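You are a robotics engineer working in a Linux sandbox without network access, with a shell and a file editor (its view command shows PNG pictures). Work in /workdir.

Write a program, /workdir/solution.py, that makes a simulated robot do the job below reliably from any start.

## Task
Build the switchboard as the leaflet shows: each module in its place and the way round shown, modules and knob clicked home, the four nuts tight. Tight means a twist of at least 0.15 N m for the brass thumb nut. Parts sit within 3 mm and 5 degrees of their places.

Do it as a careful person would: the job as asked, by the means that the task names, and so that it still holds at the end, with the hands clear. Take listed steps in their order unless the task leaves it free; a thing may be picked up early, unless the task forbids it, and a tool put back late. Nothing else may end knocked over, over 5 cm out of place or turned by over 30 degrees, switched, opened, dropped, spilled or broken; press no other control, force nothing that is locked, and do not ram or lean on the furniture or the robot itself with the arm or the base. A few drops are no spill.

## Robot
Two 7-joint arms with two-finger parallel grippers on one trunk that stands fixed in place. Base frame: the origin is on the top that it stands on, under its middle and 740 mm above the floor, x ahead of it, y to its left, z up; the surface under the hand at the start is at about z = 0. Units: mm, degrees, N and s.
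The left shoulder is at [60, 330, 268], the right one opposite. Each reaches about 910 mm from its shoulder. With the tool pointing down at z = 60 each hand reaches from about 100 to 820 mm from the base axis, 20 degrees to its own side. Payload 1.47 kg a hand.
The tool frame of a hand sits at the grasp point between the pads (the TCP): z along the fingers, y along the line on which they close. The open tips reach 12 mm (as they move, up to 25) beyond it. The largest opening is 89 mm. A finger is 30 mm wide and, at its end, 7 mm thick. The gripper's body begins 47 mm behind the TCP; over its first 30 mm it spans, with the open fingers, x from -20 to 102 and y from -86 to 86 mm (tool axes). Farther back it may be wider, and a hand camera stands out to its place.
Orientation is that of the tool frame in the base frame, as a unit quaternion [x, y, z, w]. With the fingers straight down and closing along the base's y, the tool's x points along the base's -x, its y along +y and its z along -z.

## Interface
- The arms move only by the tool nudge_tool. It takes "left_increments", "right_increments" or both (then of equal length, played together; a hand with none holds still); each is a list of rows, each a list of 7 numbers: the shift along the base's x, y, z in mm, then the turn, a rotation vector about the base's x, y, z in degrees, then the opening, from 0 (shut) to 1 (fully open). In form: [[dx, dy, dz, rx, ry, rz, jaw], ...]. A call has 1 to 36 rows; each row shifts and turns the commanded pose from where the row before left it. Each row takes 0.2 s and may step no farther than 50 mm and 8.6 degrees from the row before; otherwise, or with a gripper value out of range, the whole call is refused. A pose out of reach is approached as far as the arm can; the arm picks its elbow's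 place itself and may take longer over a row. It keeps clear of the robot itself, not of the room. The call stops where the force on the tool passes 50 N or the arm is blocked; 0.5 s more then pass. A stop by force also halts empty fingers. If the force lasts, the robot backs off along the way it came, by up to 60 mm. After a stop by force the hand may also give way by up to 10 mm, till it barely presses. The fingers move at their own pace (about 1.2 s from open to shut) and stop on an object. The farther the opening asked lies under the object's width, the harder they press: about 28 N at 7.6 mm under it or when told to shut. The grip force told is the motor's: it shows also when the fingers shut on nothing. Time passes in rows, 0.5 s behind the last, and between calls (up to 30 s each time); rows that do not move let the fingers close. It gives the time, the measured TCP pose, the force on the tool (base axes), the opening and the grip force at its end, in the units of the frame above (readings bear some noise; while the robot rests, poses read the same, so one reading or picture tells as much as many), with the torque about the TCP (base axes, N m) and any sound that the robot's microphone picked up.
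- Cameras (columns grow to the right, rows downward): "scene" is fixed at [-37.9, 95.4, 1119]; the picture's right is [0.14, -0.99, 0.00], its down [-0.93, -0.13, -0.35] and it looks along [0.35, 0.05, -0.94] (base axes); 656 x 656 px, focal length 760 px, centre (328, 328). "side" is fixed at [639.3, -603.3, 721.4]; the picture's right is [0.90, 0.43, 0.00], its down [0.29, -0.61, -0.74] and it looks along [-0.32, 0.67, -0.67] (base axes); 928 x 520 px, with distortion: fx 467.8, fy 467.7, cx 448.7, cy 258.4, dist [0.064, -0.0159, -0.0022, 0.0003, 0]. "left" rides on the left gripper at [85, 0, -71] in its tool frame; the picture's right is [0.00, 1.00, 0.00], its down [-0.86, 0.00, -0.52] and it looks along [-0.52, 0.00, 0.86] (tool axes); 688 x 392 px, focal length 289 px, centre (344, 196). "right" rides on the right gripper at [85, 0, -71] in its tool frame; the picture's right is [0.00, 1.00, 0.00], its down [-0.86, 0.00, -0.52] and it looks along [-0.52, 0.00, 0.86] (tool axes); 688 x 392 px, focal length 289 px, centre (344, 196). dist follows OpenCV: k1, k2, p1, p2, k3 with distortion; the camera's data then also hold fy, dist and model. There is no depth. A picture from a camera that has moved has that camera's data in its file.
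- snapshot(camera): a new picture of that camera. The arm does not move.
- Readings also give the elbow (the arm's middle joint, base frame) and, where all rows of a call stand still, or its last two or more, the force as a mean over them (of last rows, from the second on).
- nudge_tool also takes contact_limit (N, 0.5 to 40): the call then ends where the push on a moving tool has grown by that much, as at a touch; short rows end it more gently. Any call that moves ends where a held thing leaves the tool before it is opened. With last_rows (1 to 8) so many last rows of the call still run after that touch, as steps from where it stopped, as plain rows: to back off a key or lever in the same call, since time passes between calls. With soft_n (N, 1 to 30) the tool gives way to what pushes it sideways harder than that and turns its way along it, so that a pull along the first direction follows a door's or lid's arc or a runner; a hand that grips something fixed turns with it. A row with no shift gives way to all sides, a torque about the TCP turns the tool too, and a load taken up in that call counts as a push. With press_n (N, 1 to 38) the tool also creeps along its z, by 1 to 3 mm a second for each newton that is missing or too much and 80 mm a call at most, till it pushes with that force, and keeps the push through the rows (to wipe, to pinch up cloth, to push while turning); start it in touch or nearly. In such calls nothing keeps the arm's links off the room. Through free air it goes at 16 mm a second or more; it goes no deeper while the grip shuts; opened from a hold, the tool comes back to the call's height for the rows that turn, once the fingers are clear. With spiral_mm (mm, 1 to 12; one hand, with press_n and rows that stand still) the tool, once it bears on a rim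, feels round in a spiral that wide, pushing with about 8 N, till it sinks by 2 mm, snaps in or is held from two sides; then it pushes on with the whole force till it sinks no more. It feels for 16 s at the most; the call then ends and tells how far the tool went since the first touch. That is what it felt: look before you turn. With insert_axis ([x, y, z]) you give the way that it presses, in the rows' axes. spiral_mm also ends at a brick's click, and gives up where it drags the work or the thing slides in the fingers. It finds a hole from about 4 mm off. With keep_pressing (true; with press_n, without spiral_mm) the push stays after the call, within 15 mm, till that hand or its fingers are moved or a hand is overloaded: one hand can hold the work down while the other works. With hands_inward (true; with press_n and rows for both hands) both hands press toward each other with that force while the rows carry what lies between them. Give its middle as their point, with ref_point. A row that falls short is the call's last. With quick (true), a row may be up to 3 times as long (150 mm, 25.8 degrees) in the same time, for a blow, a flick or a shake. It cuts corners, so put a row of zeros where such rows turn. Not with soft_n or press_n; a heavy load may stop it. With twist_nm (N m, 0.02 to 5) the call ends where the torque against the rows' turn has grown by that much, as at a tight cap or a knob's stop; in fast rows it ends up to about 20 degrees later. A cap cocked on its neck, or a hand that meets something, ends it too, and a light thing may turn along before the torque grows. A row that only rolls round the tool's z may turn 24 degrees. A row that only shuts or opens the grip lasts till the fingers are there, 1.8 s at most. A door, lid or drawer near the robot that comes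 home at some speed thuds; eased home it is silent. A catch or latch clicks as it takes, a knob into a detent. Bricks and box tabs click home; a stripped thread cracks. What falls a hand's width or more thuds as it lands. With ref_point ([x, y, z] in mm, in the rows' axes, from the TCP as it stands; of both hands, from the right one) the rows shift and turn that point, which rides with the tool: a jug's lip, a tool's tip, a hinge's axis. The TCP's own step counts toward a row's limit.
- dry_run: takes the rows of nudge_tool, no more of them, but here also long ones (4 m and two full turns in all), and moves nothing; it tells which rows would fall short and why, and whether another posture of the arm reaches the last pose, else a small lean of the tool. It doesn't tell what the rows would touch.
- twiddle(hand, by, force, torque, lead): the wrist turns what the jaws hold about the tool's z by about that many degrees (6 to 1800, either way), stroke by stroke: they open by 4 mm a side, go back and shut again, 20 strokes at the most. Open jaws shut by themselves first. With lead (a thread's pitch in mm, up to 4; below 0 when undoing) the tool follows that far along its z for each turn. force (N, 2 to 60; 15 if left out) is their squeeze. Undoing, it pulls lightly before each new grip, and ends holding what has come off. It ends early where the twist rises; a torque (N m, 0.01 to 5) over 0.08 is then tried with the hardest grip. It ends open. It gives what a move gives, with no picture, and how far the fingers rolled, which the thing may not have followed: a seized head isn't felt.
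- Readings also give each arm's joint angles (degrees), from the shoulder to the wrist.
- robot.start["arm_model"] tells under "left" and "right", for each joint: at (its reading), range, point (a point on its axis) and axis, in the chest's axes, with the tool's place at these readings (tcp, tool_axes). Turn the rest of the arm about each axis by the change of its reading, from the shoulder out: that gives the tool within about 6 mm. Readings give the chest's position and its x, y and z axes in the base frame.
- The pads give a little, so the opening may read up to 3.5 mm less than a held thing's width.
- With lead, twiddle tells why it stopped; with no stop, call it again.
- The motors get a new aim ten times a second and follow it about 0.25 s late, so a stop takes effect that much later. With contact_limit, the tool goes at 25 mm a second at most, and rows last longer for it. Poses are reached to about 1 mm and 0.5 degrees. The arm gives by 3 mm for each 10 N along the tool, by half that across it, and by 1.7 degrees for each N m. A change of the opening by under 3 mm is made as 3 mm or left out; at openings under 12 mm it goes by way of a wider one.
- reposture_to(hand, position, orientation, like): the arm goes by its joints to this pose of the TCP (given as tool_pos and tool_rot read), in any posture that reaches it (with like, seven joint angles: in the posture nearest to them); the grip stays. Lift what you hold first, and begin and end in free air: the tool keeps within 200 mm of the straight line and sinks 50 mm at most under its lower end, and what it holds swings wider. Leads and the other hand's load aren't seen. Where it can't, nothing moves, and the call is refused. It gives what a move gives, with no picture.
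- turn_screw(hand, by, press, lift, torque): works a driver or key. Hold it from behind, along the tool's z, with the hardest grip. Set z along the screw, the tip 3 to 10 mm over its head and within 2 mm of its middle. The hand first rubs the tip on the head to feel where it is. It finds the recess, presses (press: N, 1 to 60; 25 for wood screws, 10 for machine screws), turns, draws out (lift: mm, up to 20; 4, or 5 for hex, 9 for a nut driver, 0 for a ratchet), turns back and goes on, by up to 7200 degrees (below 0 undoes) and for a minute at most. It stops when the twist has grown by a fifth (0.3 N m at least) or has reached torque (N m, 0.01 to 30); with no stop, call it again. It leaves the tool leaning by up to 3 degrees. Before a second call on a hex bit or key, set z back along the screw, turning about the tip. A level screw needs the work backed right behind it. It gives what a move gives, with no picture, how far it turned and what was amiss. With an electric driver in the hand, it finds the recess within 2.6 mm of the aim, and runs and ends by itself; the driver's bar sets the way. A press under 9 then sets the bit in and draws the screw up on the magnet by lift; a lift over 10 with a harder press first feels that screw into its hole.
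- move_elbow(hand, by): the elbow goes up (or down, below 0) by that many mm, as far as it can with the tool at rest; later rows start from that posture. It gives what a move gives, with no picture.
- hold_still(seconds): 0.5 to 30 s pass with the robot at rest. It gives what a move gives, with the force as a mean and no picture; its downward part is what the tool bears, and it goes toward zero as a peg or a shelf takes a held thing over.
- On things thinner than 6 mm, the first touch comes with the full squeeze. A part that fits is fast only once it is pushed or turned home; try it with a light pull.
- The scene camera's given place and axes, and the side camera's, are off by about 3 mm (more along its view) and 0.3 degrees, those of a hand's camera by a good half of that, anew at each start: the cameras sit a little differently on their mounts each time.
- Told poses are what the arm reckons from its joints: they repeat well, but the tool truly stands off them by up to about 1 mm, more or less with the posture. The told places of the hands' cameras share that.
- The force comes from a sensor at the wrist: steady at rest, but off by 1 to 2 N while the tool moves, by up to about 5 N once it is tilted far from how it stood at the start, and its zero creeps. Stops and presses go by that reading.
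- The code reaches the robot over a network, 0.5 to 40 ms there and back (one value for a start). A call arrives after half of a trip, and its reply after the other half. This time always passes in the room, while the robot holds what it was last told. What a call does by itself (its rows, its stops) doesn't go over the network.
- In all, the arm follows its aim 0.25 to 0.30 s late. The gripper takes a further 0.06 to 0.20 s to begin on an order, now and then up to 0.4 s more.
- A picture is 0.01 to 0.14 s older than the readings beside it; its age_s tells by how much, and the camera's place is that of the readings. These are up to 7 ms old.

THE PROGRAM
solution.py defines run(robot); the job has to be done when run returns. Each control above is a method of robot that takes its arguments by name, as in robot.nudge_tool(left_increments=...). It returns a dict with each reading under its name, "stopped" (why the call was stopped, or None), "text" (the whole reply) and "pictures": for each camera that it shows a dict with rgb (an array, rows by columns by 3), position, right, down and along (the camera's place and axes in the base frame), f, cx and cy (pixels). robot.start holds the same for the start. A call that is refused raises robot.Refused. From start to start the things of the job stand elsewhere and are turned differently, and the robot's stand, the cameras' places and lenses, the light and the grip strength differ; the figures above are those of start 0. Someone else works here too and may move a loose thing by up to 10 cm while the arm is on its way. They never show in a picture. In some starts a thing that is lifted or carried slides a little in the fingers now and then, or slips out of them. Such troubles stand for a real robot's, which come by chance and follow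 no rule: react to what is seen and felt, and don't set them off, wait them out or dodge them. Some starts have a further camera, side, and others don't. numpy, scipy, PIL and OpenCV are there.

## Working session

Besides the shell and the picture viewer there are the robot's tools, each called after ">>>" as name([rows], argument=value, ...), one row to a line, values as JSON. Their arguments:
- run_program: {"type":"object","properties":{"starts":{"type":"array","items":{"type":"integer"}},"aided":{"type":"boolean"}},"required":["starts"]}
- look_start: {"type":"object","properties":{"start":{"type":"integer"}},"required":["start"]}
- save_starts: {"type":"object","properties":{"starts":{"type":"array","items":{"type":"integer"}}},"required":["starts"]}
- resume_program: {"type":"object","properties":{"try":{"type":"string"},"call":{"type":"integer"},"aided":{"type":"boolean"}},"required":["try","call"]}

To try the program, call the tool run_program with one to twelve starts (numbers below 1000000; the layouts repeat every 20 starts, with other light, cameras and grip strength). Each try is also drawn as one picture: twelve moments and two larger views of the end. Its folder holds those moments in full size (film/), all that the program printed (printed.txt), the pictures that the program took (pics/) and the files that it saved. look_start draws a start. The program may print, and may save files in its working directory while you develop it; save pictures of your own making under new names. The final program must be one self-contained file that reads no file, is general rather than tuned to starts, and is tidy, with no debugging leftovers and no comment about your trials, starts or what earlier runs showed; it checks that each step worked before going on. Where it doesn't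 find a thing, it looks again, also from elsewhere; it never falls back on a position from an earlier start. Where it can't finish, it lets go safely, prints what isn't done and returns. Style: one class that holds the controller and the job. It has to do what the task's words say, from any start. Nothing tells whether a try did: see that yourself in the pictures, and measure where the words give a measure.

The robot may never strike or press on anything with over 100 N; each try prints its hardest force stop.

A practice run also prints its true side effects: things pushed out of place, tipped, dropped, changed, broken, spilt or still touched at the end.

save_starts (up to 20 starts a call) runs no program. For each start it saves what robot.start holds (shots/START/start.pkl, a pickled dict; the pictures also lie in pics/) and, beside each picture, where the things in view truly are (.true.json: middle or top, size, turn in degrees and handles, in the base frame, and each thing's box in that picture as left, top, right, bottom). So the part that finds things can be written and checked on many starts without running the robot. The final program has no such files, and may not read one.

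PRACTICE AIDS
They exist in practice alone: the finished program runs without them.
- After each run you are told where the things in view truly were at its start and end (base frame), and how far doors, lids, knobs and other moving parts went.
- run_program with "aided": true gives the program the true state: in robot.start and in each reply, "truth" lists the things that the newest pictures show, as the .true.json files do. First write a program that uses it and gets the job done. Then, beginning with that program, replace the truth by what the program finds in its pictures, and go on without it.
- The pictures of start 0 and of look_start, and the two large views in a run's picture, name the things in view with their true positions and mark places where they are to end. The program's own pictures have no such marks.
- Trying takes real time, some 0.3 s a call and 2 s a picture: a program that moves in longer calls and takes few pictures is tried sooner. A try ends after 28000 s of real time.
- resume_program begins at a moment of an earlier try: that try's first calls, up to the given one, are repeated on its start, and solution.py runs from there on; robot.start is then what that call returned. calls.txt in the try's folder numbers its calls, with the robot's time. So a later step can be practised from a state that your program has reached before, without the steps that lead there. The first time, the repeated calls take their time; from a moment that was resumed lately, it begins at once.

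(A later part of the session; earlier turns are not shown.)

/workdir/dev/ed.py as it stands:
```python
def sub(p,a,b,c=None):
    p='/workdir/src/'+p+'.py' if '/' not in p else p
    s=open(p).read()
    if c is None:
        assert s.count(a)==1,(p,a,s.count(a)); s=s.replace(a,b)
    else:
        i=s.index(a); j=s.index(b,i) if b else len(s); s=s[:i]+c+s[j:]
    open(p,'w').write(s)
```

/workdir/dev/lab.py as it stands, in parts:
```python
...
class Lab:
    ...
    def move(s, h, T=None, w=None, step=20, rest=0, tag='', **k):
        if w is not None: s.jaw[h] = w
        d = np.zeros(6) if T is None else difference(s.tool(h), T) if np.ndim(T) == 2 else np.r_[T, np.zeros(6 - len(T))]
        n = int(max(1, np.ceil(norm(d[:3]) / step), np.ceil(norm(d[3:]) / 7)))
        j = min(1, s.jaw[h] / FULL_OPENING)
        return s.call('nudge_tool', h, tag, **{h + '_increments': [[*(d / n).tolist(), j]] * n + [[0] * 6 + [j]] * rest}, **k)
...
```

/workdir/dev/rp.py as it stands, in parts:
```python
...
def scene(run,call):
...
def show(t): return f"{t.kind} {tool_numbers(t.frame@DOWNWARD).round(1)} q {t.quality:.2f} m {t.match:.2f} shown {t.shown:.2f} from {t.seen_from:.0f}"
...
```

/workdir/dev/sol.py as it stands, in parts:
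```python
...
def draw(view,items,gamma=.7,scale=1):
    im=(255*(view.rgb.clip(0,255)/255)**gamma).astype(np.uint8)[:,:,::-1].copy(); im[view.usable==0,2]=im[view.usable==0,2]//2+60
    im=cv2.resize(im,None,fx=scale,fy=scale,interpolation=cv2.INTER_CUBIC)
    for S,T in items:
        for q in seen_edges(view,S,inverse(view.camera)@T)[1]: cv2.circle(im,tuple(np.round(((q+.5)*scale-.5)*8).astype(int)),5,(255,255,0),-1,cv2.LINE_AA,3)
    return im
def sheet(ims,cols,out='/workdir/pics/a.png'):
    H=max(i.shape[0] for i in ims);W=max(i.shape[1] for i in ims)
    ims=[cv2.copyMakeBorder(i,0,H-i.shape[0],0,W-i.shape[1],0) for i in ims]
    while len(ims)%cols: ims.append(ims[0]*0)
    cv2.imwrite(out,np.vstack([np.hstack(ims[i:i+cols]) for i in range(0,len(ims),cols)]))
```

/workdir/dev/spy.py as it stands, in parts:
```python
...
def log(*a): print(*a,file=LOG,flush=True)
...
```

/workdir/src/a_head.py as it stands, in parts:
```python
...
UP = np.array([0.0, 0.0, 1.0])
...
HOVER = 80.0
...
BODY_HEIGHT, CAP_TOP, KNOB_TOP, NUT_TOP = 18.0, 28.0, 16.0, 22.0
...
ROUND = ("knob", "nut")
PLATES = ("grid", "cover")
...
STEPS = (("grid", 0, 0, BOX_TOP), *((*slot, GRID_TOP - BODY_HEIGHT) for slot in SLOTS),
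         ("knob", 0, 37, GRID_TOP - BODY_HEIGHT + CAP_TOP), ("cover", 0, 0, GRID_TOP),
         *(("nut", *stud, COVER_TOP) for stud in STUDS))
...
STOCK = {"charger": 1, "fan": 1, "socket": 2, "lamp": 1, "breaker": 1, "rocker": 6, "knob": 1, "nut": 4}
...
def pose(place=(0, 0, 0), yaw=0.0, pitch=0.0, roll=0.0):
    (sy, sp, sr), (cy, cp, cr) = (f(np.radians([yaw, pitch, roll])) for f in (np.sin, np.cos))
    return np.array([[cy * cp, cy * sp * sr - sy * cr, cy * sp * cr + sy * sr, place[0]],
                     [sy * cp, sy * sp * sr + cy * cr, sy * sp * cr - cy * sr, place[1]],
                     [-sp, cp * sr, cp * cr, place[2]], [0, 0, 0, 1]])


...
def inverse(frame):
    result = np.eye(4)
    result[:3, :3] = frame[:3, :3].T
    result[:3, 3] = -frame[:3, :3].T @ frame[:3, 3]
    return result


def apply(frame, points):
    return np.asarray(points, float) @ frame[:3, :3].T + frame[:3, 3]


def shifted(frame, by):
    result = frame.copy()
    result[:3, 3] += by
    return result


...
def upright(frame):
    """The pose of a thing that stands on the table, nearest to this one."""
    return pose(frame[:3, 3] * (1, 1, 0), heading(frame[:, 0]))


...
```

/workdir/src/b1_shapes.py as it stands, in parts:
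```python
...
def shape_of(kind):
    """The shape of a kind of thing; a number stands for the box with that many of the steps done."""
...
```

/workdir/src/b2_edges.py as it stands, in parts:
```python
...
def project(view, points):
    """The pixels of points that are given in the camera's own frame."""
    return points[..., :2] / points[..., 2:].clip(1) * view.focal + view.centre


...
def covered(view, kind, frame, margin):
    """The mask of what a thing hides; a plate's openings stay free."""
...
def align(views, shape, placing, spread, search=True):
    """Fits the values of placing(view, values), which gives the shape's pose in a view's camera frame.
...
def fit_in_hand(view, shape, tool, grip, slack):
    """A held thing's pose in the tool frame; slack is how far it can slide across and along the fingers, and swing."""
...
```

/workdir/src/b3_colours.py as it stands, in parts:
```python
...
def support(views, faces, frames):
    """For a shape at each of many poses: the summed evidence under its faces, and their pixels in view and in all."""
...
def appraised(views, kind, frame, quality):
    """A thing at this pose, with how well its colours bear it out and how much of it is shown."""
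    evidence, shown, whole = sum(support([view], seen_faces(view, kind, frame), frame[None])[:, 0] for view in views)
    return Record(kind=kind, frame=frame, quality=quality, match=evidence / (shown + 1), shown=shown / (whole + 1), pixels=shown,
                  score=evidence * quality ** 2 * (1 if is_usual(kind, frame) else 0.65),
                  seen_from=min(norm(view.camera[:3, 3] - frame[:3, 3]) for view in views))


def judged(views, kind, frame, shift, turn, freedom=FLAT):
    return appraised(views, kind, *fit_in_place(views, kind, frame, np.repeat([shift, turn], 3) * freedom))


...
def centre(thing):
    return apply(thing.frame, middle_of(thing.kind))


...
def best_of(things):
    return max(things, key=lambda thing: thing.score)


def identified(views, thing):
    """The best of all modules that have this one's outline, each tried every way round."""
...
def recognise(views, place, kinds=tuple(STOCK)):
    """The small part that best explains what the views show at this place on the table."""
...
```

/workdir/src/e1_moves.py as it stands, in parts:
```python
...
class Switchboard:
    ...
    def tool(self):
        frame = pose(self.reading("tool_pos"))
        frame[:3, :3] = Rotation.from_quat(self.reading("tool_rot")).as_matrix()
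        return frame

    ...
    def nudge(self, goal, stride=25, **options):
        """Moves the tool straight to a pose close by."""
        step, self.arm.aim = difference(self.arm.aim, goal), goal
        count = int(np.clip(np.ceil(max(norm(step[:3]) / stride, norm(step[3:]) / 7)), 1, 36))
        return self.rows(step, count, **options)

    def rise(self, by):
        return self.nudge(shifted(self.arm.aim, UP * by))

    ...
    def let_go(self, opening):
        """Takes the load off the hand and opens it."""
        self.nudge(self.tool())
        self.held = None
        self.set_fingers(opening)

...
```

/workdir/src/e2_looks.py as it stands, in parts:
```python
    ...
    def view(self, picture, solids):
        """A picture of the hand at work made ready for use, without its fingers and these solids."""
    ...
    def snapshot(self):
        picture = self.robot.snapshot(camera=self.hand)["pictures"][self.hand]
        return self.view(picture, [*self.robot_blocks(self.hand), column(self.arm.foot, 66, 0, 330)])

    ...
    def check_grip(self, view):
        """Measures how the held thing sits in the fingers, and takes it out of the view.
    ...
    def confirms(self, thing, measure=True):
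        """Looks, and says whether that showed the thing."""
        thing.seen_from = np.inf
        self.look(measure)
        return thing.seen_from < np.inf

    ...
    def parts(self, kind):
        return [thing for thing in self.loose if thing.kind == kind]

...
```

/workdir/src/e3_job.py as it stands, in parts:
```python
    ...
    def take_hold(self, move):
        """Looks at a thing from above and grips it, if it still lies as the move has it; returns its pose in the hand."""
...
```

```bash
cd /workdir/dev; export OMP_NUM_THREADS=1; python - <<'EOF'
from rp import *
ims=[]
for r,pat,kind in (('025_start12','knob lies','knob'),('025_start18','breaker lies','breaker')):
    L=open(f'/workdir/runs/{r}/log.txt').read().split('\n'); k=[i for i,l in enumerate(L) if pat in l]
    for i in (k if kind=='knob' else k[3:5]):
        c=[int(l.split()[0][1:]) for l in L[:i] if l.endswith(' snapshot')][-1]; s,pic=scene(r,c); v=s.snapshot(); t=s.parts(kind)[0]
        a=identified([v],t); b=recognise([v],centre(t)); print(r,c,show(a),round(a.score),'|',show(b),round(b.score))
        u,w=project(v,apply(inverse(v.camera),centre(t))).round().astype(int)
        for items in ([],[(shape_of(kind),a.frame)],[(shape_of(b.kind),b.frame)]):
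            im=draw(v,items,gamma=.5,scale=3); ims.append(im[max(0,3*w-130):3*w+130,3*u-130:3*u+130])
sheet(ims,6)
EOF
```

```text
025_start12 670 knob [525.8 400.8   0.   23.9  -0.    0. ] q 0.33 m 0.83 shown 1.00 from 198 135 | knob [525.3 400.8  16.    1.1   0.  180. ] q 0.47 m 0.80 shown 1.00 from 183 181
025_start12 672 knob [526.  400.2  16.   -1.7   0.  180. ] q 0.49 m 0.83 shown 1.00 from 186 198 | knob [526.6 399.8   0.  173.2  -0.    0. ] q 0.41 m 0.86 shown 1.00 from 200 212
025_start18 335 breaker [493.  463.5  18.2 120.8  -0.  -78.3] q 0.42 m 0.73 shown 1.00 from 194 247 | breaker [482.7 456.6   0.  -62.4  -0.    0. ] q 0.38 m 0.69 shown 1.00 from 201 279
025_start18 338 breaker [477.7 456.    0.  -62.6  -0.    0. ] q 0.22 m 0.39 shown 1.00 from 211 58 | breaker [494.2 465.   18.2 120.8  -0.  -78.3] q 0.36 m 0.69 shown 1.00 from 195 157
```

View /workdir/pics/a.png

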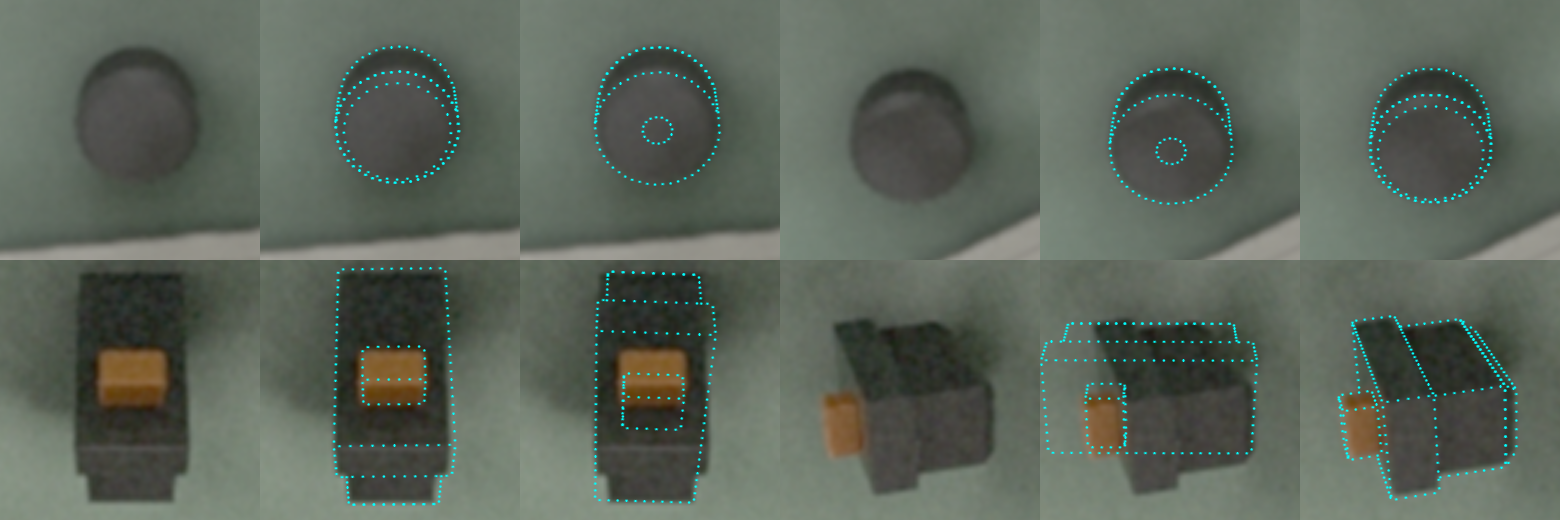

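```bash
cd /workdir/dev; export OMP_NUM_THREADS=1; python - <<'EOF'
from ed import sub
sub('c_body','def bar_holds(kind):','    if kind == 0:','''def bar_holds(kind):
    """Where the fingertips can take a plate or the board, each with the width there."""
    if kind == "grid":
        return [(pose((0, y, -3)), width) for y, width in ((0, 34.8), (-70.8, 28.3), (70.8, 28.3))]
    if kind == "cover":
        return [(pose((x, y, 0.5)), width) for x in (-29, 29) for y, width in ((0, 27.6), (-72.6, 24.9), (72.6, 24.9))]
''')
sub('c_body','''    """The ways to hold a thing, as tool poses in its frame. Only the upright ones serve for fitting it."""''',
'''    """The ways to hold a thing, as tool poses in its frame. Only those upright over its middle serve for fitting it."""''')
sub('c_body','''                       cost=abs(tips[0, 2]), fits=kind == "grid" or not tips[0, 2])
                for tips, width in bar_holds(kind) for flip in (0, 180)]''','''                       cost=0, fits=not tips[1, 3]) for tips, width in bar_holds(kind) for flip in (0, 180)]''')
sub('e3_job','''        move = min(options, key=lambda option: option.cost)
        grip = self.take_hold(move)
        for frame in course:
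            if self.nudge(frame @ inverse(grip), stride=6, contact_limit=14):
                break
        self.board.frame = upright(self.tool() @ grip)
        self.let_go(move.grasp.opening)
        self.rise(HOVER)
        self.confirms(self.board)
''','''        self.slide(min(options, key=lambda option: option.cost), course)
''')
sub('e3_job','''    def lift_out(self, part):''','''    def slide(self, move, course):
        """Grips the board or a plate, and draws it through these poses without lifting it."""
        grip = self.take_hold(move)
        for frame in course:
            if self.nudge(frame @ inverse(grip), stride=6, contact_limit=14):
                break
        move.part.frame = shifted(upright(self.tool() @ grip), UP * course[-1][2, 3])
        self.let_go(move.grasp.opening)
        self.rise(HOVER)
        self.confirms(move.part)

    def lift_out(self, part):''')
sub('e3_job','''            return self.lift_out(self.parts(kind)[0])
''','''            return self.lift_out(self.parts(kind)[0])
        elif move.stage == "put" and kind in PLATES:
            return self.slide(move, [move.frame])
''')
sub('e2_looks','''        if thing.kind in STOCK and found.quality < 0.55:
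            return best_of([found, recognise(views, centre(thing))])
        if thing.kind in ROUND:
            return best_of([found, recognise(views, centre(thing), [thing.kind])])
''','''        if thing.kind in ROUND or thing.kind in STOCK and found.quality < 0.55:
            other = recognise(views, centre(thing), STOCK if found.quality < 0.55 else [thing.kind])
            return other if other.score > 1.3 * found.score else found
''')
sub('b3_colours','''    return best_of(judged(views, kind, thing.frame @ pose(yaw=turn), 1, 1.5) for kind in kinds for turn in turns)''',
'''    return best_of(judged(views, kind, frame, 1, 1.5) for kind in kinds for frame in (thing.frame @ pose(yaw=turn) for turn in turns)
                   if frame[2, 2] > -0.5 or abs(apply(frame, shape_of(kind).corners)[:, 2].min()) < 1.5)''')
sub('b3_colours','def recognise(views, place, kinds=tuple(STOCK)):','def recognise(views, place, kinds=STOCK):')
EOF
cat > t26.py <<'EOF'
"""in-hand worth by kind"""
from rp import *
from multiprocessing import Pool
cv2.setNumThreads(1)
def one(a):
    run,call=a; s,pic=scene(run,call); v=s.snapshot(); h=s.held
    try: s.check_grip(v)
    except RuntimeError: pass
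    g,q=fit_in_hand(v,shape_of(h.kind),s.tool(),h.grip,(1,.4,.6)); m=appraised([v],h.kind,s.tool()@g,q).match
    return h.kind,round(q+m/2,2),run[2:],call,round(q,2),round(m,2)
if __name__=='__main__':
    C=[]
    for d in sys.argv[1:]:
        run=os.path.basename(d); last=None
        for l in open(d+'/log.txt'):
            if l.endswith(' snapshot\n'): last=int(l.split()[0][1:])
            if l.startswith('    grip'): C.append((run,last))
    R=Pool(2).map(one,C)
    for k in sorted({r[0] for r in R}):
        x=sorted(r for r in R if r[0]==k); print(k,len(x),'median',x[len(x)//2][1],[r[1:] for r in x[:3]])
EOF
python t26.py ../runs/02[45]_start*
```

```text
breaker 24 median 1.03 [(np.float64(0.51), '5_start18', 368, 0.43, np.float64(0.17)), (np.float64(0.65), '5_start7', 366, 0.47, np.float64(0.35)), (np.float64(0.66), '5_start12', 298, 0.38, np.float64(0.56))]
charger 10 median 0.92 [(np.float64(0.73), '5_start7', 171, 0.56, np.float64(0.35)), (np.float64(0.83), '4_start5', 98, 0.61, np.float64(0.43)), (np.float64(0.87), '5_start18', 121, 0.54, np.float64(0.67))]
cover 32 median 0.34 [(np.float64(-0.13), '5_start19', 946, 0.22, np.float64(-0.7)), (np.float64(-0.07), '5_start19', 890, 0.17, np.float64(-0.49)), (np.float64(-0.07), '5_start19', 904, 0.17, np.float64(-0.48))]
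fan 12 median 1.04 [(np.float64(0.85), '5_start18', 151, 0.49, np.float64(0.71)), (np.float64(0.86), '4_start0', 136, 0.51, np.float64(0.71)), (np.float64(0.89), '5_start6', 200, 0.62, np.float64(0.54))]
grid 15 median 1.12 [(np.float64(0.4), '5_start8', 84, 0.15, np.float64(0.5)), (np.float64(0.41), '5_start8', 68, 0.16, np.float64(0.51)), (np.float64(1.06), '5_start12', 80, 0.6, np.float64(0.93))]
knob 13 median 0.95 [(np.float64(0.8), '4_start0', 673, 0.35, np.float64(0.89)), (np.float64(0.86), '5_start12', 680, 0.37, np.float64(0.98)), (np.float64(0.86), '5_start6', 748, 0.46, np.float64(0.8))]
lamp 22 median 1.06 [(np.float64(0.8), '5_start19', 228, 0.43, np.float64(0.74)), (np.float64(0.89), '4_start0', 245, 0.49, np.float64(0.8)), (np.float64(0.91), '5_start18', 271, 0.51, np.float64(0.81))]
nut 42 median 1.0 [(np.float64(0.8), '5_start6', 996, 0.62, np.float64(0.35)), (np.float64(0.81), '5_start18', 884, 0.57, np.float64(0.48)), (np.float64(0.84), '5_start12', 743, 0.64, np.float64(0.39))]
rocker 143 median 1.1 [(np.float64(0.75), '5_start18', 620, 0.52, np.float64(0.45)), (np.float64(0.75), '5_start19', 335, 0.56, np.float64(0.4)), (np.float64(0.76), '5_start12', 639, 0.4, np.float64(0.72))]
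socket 22 median 1.05 [(np.float64(0.93), '5_start12', 200, 0.57, np.float64(0.7)), (np.float64(0.96), '5_start6', 49, 0.63, np.float64(0.67)), (np.float64(0.97), '5_start12', 172, 0.62, np.float64(0.7))]
```

```bash
cd /workdir/dev; export OMP_NUM_THREADS=1; python - <<'EOF'
from ed import sub
sub('e2_looks','if worth < 0.52:','if worth < 0.45:')
EOF
cat > t27.py <<'EOF'
"""is a module seen in its slot?"""
from rp import *
from multiprocessing import Pool
cv2.setNumThreads(1)
def one(a):
    run,call,fr=a; s,pic=scene(run,call); v=s.snapshot(); out=[]
    if s.held: v.open[covered(v,s.held.kind,s.tool()@s.held.grip,6)]=0
    for i,(k,*p) in enumerate(STEPS[:13]):
        if not i: continue
        f=shape_of(k).faces; f=f[(f[:,5]>.9)&(f[:,2]>=CAP_TOP)&(f[:,7]!=0)]
        e,sh,wh=support([v],f,(fr@pose(p))[None])[:,0]
        if sh>.7*wh and wh>20: out.append((k,i<s.board.kind,round(e/sh,2),run[2:],call,i))
    return out
if __name__=='__main__':
    C=[]
    for d in sys.argv[1:]:
        run=os.path.basename(d); last=None
        for l in open(d+'/log.txt'):
            if l.endswith(' snapshot\n'): last=int(l.split()[0][1:])
            m=re.match(r'    (\d+) at (.*) q .* from (\d+)',l)
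            if m and 0<int(m[1])<15 and not(run=='025_start19' and last>686):
                x=list(map(float,m[2].split())); C.append((run,last,pose(x[:3],x[3])))
    R=[r for o in Pool(2).map(one,C) for r in o]
    for k in sorted({r[0] for r in R}):
        for fit in (True,False):
            x=sorted((r for r in R if r[0]==k and r[1]==fit),reverse=not fit); 
            if x: print(k,fit,len(x),[float(x[int(len(x)*q)][2]) for q in (0,.01,.05,.5)],x[0][3:])
EOF
python t27.py ../runs/02[45]_start*; cat press.py | head -30
```

```text
breaker True 66 [0.12, 0.12, 0.3, 0.81] ('4_start5', 718, 6)
breaker False 57 [0.51, 0.51, 0.47, 0.18] ('5_start1', 255, 6)
charger True 154 [0.56, 0.58, 0.73, 0.96] ('4_start5', 474, 1)
fan True 108 [0.03, 0.06, 0.34, 0.82] ('5_start3', 262, 2)
fan False 21 [-0.09, -0.09, -0.1, -0.13] ('5_start19', 91, 2)
lamp True 66 [0.71, 0.71, 0.8, 0.89] ('5_start6', 748, 5)
lamp False 54 [0.32, 0.32, 0.31, 0.24] ('5_start18', 133, 5)
rocker True 212 [0.52, 0.64, 0.71, 0.93] ('5_start6', 751, 7)
rocker False 536 [0.7, 0.62, 0.38, 0.11] ('5_start3', 112, 10)
socket True 215 [0.6, 0.64, 0.74, 0.95] ('5_start1', 693, 3)
socket False 51 [0.22, 0.22, 0.2, 0.05] ('5_start19', 88, 3)
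import sys,re,glob,numpy as np
from sol import STEPS
rows={}
for f in sorted(glob.glob(f'/workdir/runs/{sys.argv[1]}_start*/log.txt')):
    txt=open(f).read()
    for blk in txt.split('\nSTEP ')[1:]:
        n,kind=blk.split()[:2]
        if kind in('grid','cover','nut') or ' fit from' not in blk: continue
        L=[l for l in blk.split('\n') if ' F ' in l]
        sn=[i for i,l in enumerate(L) if 'snap' in l.split(' g ')[1]]
        def g(l):
            p=[float(x) for x in l.split(' F ')[0].split()[-6:]]; F=[float(x) for x in l.split(' F ')[1].split()[:3]]; a=np.radians(p[3])
            return p,np.array([F[0]*np.cos(a)+F[1]*np.sin(a),-F[0]*np.sin(a)+F[1]*np.cos(a),F[2]]),float(l.split(' w ')[1].split()[0])
        if not sn: continue
        p,F,w=g(L[sn[0]-1]); q=g(L[sn[0]])[0]
        held=[g(l) for l in L[:sn[0]] if abs(g(l)[2]-44.8)<2.5 and g(l)[0][2]<110 and float(l.split(' g ')[1].split()[0])>15][-1:]
        rows.setdefault((int(n),kind),[]).append(f"{F[2]:.0f}({F[0]:.0f},{F[1]:.0f}){'!' if 'passed' in ' '.join(L) else ''}{'H' if w>40 else ''}")
for k in sorted(rows): print(k,STEPS[k[0]][1:3],' '.join(rows[k]))
```

```bash
cd /workdir/dev; export OMP_NUM_THREADS=1; python - <<'EOF'
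s=open('t27.py').read()
s=s.replace("""        if sh>.7*wh and wh>20: out.append((k,i<s.board.kind,round(e/sh,2),run[2:],call,i))""",
"""        if sh>.8*wh and wh>20 and not(k=='fan' and s.board.kind>13):
            S=shape_of(k); top=Record(edges=S.edges[S.edges[:,2]>=CAP_TOP],solids=S.solids)
            _,q=align([v],top,lambda view,x:inverse(view.camera)@fr@pose(p)@pose((*x,0)),(.7,.7),False)
            j=judged([v],k,fr@pose(p),.7,.5)
            out.append((k,i<s.board.kind,round([q,q+e/sh/2,j.quality+j.match/2][MODE],2),run[2:],call,i))""").replace("def one(a):","MODE=int(os.environ['MODE'])\ndef one(a):")
open('t28.py','w').write(s)
EOF
for m in 1 2; do MODE=$m python t28.py ../runs/02[45]_start*; echo; done
```

```text
breaker True 66 [0.56, 0.56, 0.65, 1.02] ('5_start12', 576, 6)
breaker False 57 [0.5, 0.5, 0.45, 0.34] ('5_start6', 172, 6)
charger True 112 [0.79, 0.81, 0.9, 1.15] ('5_start18', 225, 1)
fan True 83 [0.61, 0.61, 0.7, 1.01] ('5_start18', 225, 2)
fan False 21 [0.26, 0.26, 0.14, 0.06] ('5_start18', 124, 2)
lamp True 64 [0.64, 0.64, 0.83, 1.0] ('5_start12', 683, 5)
lamp False 53 [0.49, 0.49, 0.4, 0.33] ('5_start18', 121, 5)
rocker True 185 [0.6, 0.66, 0.81, 1.11] ('5_start12', 642, 10)
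rocker False 495 [0.51, 0.47, 0.42, 0.29] ('5_start3', 529, 12)
socket True 176 [0.74, 0.79, 0.9, 1.18] ('5_start12', 642, 4)
socket False 49 [0.42, 0.42, 0.4, 0.24] ('5_start8', 168, 3)

breaker True 66 [0.4, 0.4, 0.5, 0.87] ('5_start12', 683, 6)
breaker False 57 [0.69, 0.69, 0.62, 0.43] ('4_start0', 139, 6)
charger True 112 [0.6, 0.61, 0.68, 0.89] ('4_start5', 474, 1)
fan True 83 [0.42, 0.42, 0.62, 0.89] ('5_start3', 212, 2)
fan False 21 [0.21, 0.21, 0.2, 0.17] ('4_start5', 101, 2)
lamp True 64 [0.48, 0.48, 0.49, 0.74] ('5_start12', 585, 5)
lamp False 53 [0.49, 0.49, 0.48, 0.37] ('5_start7', 201, 5)
rocker True 185 [0.46, 0.5, 0.58, 0.82] ('5_start18', 623, 7)
rocker False 495 [0.61, 0.54, 0.46, 0.27] ('5_start3', 209, 10)
socket True 176 [0.65, 0.66, 0.74, 0.89] ('5_start12', 576, 4)
socket False 49 [0.44, 0.44, 0.42, 0.3] ('5_start1', 174, 4)
```

```bash
cd /workdir; grep -c thud runs/02[345]_start*/log.txt | grep -v ':0'; grep -n "board.kind\|kind == 0\|kind == 1\|(0, \"cover\|isinstance\|((0, 0)" src/*.py dev/spy.py dev/offline.py dev/drops.py | cut -c1-170; python - <<'EOF'
import glob,re,numpy as np
A=[];B=[]
for f in glob.glob('/workdir/runs/02[45]_start*/log.txt'):
    for blk in open(f).read().split('\nSTEP ')[1:]:
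        n,kind=blk.split()[:2]
        if kind in('grid','cover','nut'): continue
        L=[l for l in blk.split('\n') if ' F ' in l]
        t=[i for i,l in enumerate(L) if "'contact_limit': 3}" in l and 'stopped' in l and ' fit from' in blk]
        s=[i for i,l in enumerate(L) if 'snap' in l.split(' g ')[1]]
        if t and s:
            w=float(L[t[0]].split(' w ')[1].split()[0]); top={'knob':72,'rocker':58.5}.get(kind,56)+np.interp(w,(0,12,26,34),(24.4,24.9,24.8,24.3))
            z=lambda l:float(l.split(' F ')[0].split()[-4])-top
            A.append((kind,z(L[t[0]]),z(L[s[0]]),len(t),s[0]<t[0]))
for k in sorted({a[0] for a in A}):
    x=np.array([a[1:] for a in A if a[0]==k]); print(k,len(x),'touch',np.percentile(x[:,0],(0,10,50,100)).round(1),'snap',np.percentile(x[:,1],(0,50,100)).round(1),'retouch',(x[:,2]>1).sum(),'early',x[:,3].sum())
EOF
```

```text
runs/023_start7/log.txt:1
runs/025_start19/log.txt:1
src/b1_shapes.py:119:    if isinstance(kind, int):
src/b1_shapes.py:164:    return range(0, 360, 30) if kind in ROUND else (0, 180) if kind in (0, "cover", "charger", "fan", "lamp") else (0,)
src/b3_colours.py:178:    turns = (0,) if kind in (0, "cover", "leaflet") else (0, 180)
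src/c_body.py:183:    if kind == 0:
src/c_body.py:186:    if kind == 1:
src/e1_moves.py:112:        for height, wanted in ((0, 0), (HOVER, 10)):
src/e2_looks.py:54:                 for kind, height in ((0, 0), ("grid", STRIP_TOP), ("cover", STRIP_TOP))]
src/e2_looks.py:203:        return len(self.parts(kind)) < sum(other == kind for other, *_ in STEPS[self.board.kind:])
src/e3_job.py:138:        places = apply(board, [(x, y, 0) for _, x, y, _ in STEPS[self.board.kind:]])
src/e3_job.py:180:        for hand, grasp in product(HANDS, grasps_of(self.board.kind)):
src/e3_job.py:364:        beside = [x - seat[0, 3] for other, x, y, _ in STEPS[:self.board.kind] if other in NARROW and y == seat[1, 3]]
src/e3_job.py:428:        self.board.kind, self.snapped, self.doubts = self.board.kind + 1, False, 0
dev/spy.py:33:        tr=tr['things'] if isinstance(tr,dict) else tr
dev/spy.py:34:        k=0 if isinstance(kind,int) else kind
dev/spy.py:62:        if STOP_AFTER is not None and s.board.kind>=STOP_AFTER: raise KeyboardInterrupt
dev/spy.py:64:        log(f'STEP {s.board.kind} {kind} after call {s.robot.n} cpu {time.process_time():.0f}')
dev/drops.py:8:    d.loose=[t for t in d.loose if distance(footprint(d.board.frame),centre(t)[None])[0]>25]; d.board.kind=num
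breaker 10 touch [ 5.5  5.7  6.3 15.3] snap [-0.7  0.4  1.2] retouch 0 early 0.0
charger 10 touch [-0.2  0.8  1.3  1.6] snap [-8.7  0.   0.3] retouch 0 early 1.0
fan 10 touch [1.6 1.6 1.7 2. ] snap [0.1 0.4 0.7] retouch 0 early 0.0
knob 10 touch [0.9 1.  1.4 9.6] snap [-0.6 -0.1  0.3] retouch 0 early 0.0
lamp 10 touch [5.2 6.1 6.7 8.5] snap [-0.6  0.3  1.7] retouch 0 early 0.0
rocker 60 touch [ 4.5  5.4  6.  10.8] snap [-1.3 -0.6  0.8] retouch 0 early 0.0
socket 20 touch [0.8 0.9 1.2 1.7] snap [-0.5  0.   0.3] retouch 0 early 0.0
```

```bash
cd /workdir; n=$(grep -n thud runs/023_start7/log.txt | cut -d: -f1); sed -n "$((n-12)),$((n+2))p" runs/023_start7/log.txt | sed -E 's/ T .* w / w /' | cut -c1-150
```

```text
    nut at 524.3 64.7 0.0 170.6 -0.0 0.0 q 0.84 m 0.97 from 198 no truth
    rocker at 460.1 -3.0 0.0 -120.2 -0.0 0.0 q 0.68 m 0.81 from 216 err 1.1 -1.0 -0.0 yaw -0.2 tilt 0
  #437 626s nudge l 460.3 -2.9 84.3 -120.4 0.1 -0.1 F 0.1 -0.4 0.2 w 58.1 g 0.0    
  #438 628s nudge l 459.7 -3.3 44.3 -120.4 0.1 -0.1 F 0.1 0.0 -0.1 w 58.1 g 0.1 {'contact_limit': 6}   
  #439 630s nudge l 459.6 -3.2 44.3 -120.4 0.1 -0.1 F 0.1 0.0 0.3 w 44.9 g 27.9    
  #440 631s nudge l 459.4 -2.6 124.7 -120.4 0.1 -0.1 F 0.2 0.0 -0.9 w 44.9 g 27.6    
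  #441 636s repos l 292.2 189.1 124.2 43.2 -0.0 0.1 F 0.2 -0.3 -0.5 w 44.9 g 28.0    
  #442 snapshot
    9 at 273.0 125.8 0.0 43.1 -0.0 0.0 q 0.58 m 0.89 from 201 err 1.0 2.8 -0.8 yaw 0.1 tilt 0
    rocker at 460.2 305.3 9.0 42.9 -83.7 0.0 q 0.76 m 0.82 from 345 err 1.5 1.5 -0.3 yaw -1.1 tilt 83
    grip -1.0 0.5 -0.2 -0.1 0.1 0.1 part z -1.0 0.5 44.2 err 0.6 1.2 -0.0 yaw 0.0 tilt 0
  #443 637s nudge l 288.7 190.0 124.0 43.2 -0.0 0.1 F 0.1 -0.3 -0.6 w 44.9 g 27.4    
  #444 639s nudge l 292.6 187.7 118.8 43.4 0.3 -0.5 F 0.3 0.1 -0.5 w 46.4 g 27.9 {'contact_limit': 3.5} stopped in row 4 (left hand): the force on the
  #445 639s nudge l 291.7 188.5 116.8 43.4 0.3 -0.4 F 0.0 0.2 -0.6 w 46.4 g 27.8    
  #446 640s nudge l 291.8 188.3 115.8 43.4 0.3 -0.4 F 0.1 -0.2 -0.6 w 46.4 g 27.3    
```

```bash
cd /workdir; ls; wc -l src/*; ls dev runs | head -120
```

```text
dev
pics
runs
shots
solution.py
src
start0
tab.py
  158 src/a_head.py
  164 src/b1_shapes.py
  153 src/b2_edges.py
  204 src/b3_colours.py
  227 src/c_body.py
  198 src/e1_moves.py
  262 src/e2_looks.py
  457 src/e3_job.py
 1823 total
dev:
base.py
build.sh
dbg.py
dbg2.py
dbg3.py
dbg4.py
dbg5.py
dbg6.py
dims.py
dims2.py
drops.py
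dump.py
e1.py
e10.py
e11.py
e12.py
e13.py
e14.py
e15.py
e16.py
e2.py
e3.py
e4.py
e5.py
e6.py
e7.py
e8.py
e9.py
ed.py
feat.pkl
geo.py
geo2.py
grips.py
hov.py
kin.py
lab.py
labels.pkl
lg.sh
mont.py
mounts.pkl
offline.py
press.py
prof.py
rect.py
rp.py
shp.py
sol.py
spy.py
spy.sh
sum.sh
t1.py
t10.py
t11.py
t12.py
t13.py
t14.py
t15.py
t16.py
t17.py
t18.py
t19.py
t2.py
t20.py
t21.py
t22.py
t23.py
t24.py
t25.py
t26.py
t27.py
t28.py
t3.py
t4.py
t5.py
t6.pkl
t6.py
t7.pkl
t7.py
t8.py
t9.py

runs:
002_start4
003_start0
004_start0
005_start0
006_start21
006_start24
007_start110
007_start13
007_start2
007_start29
007_start3
007_start37
007_start47
007_start55
007_start72
007_start99
008_start0
009_start0
010_start0
011_start0
012_start0
013_start0
014_start0
015_start0
016_start0
017_start0
018_start0
018_start3
019_start16
019_start4
019_start9
020_start0
021_start9
022_start0
023_start0
023_start1
023_start11
```

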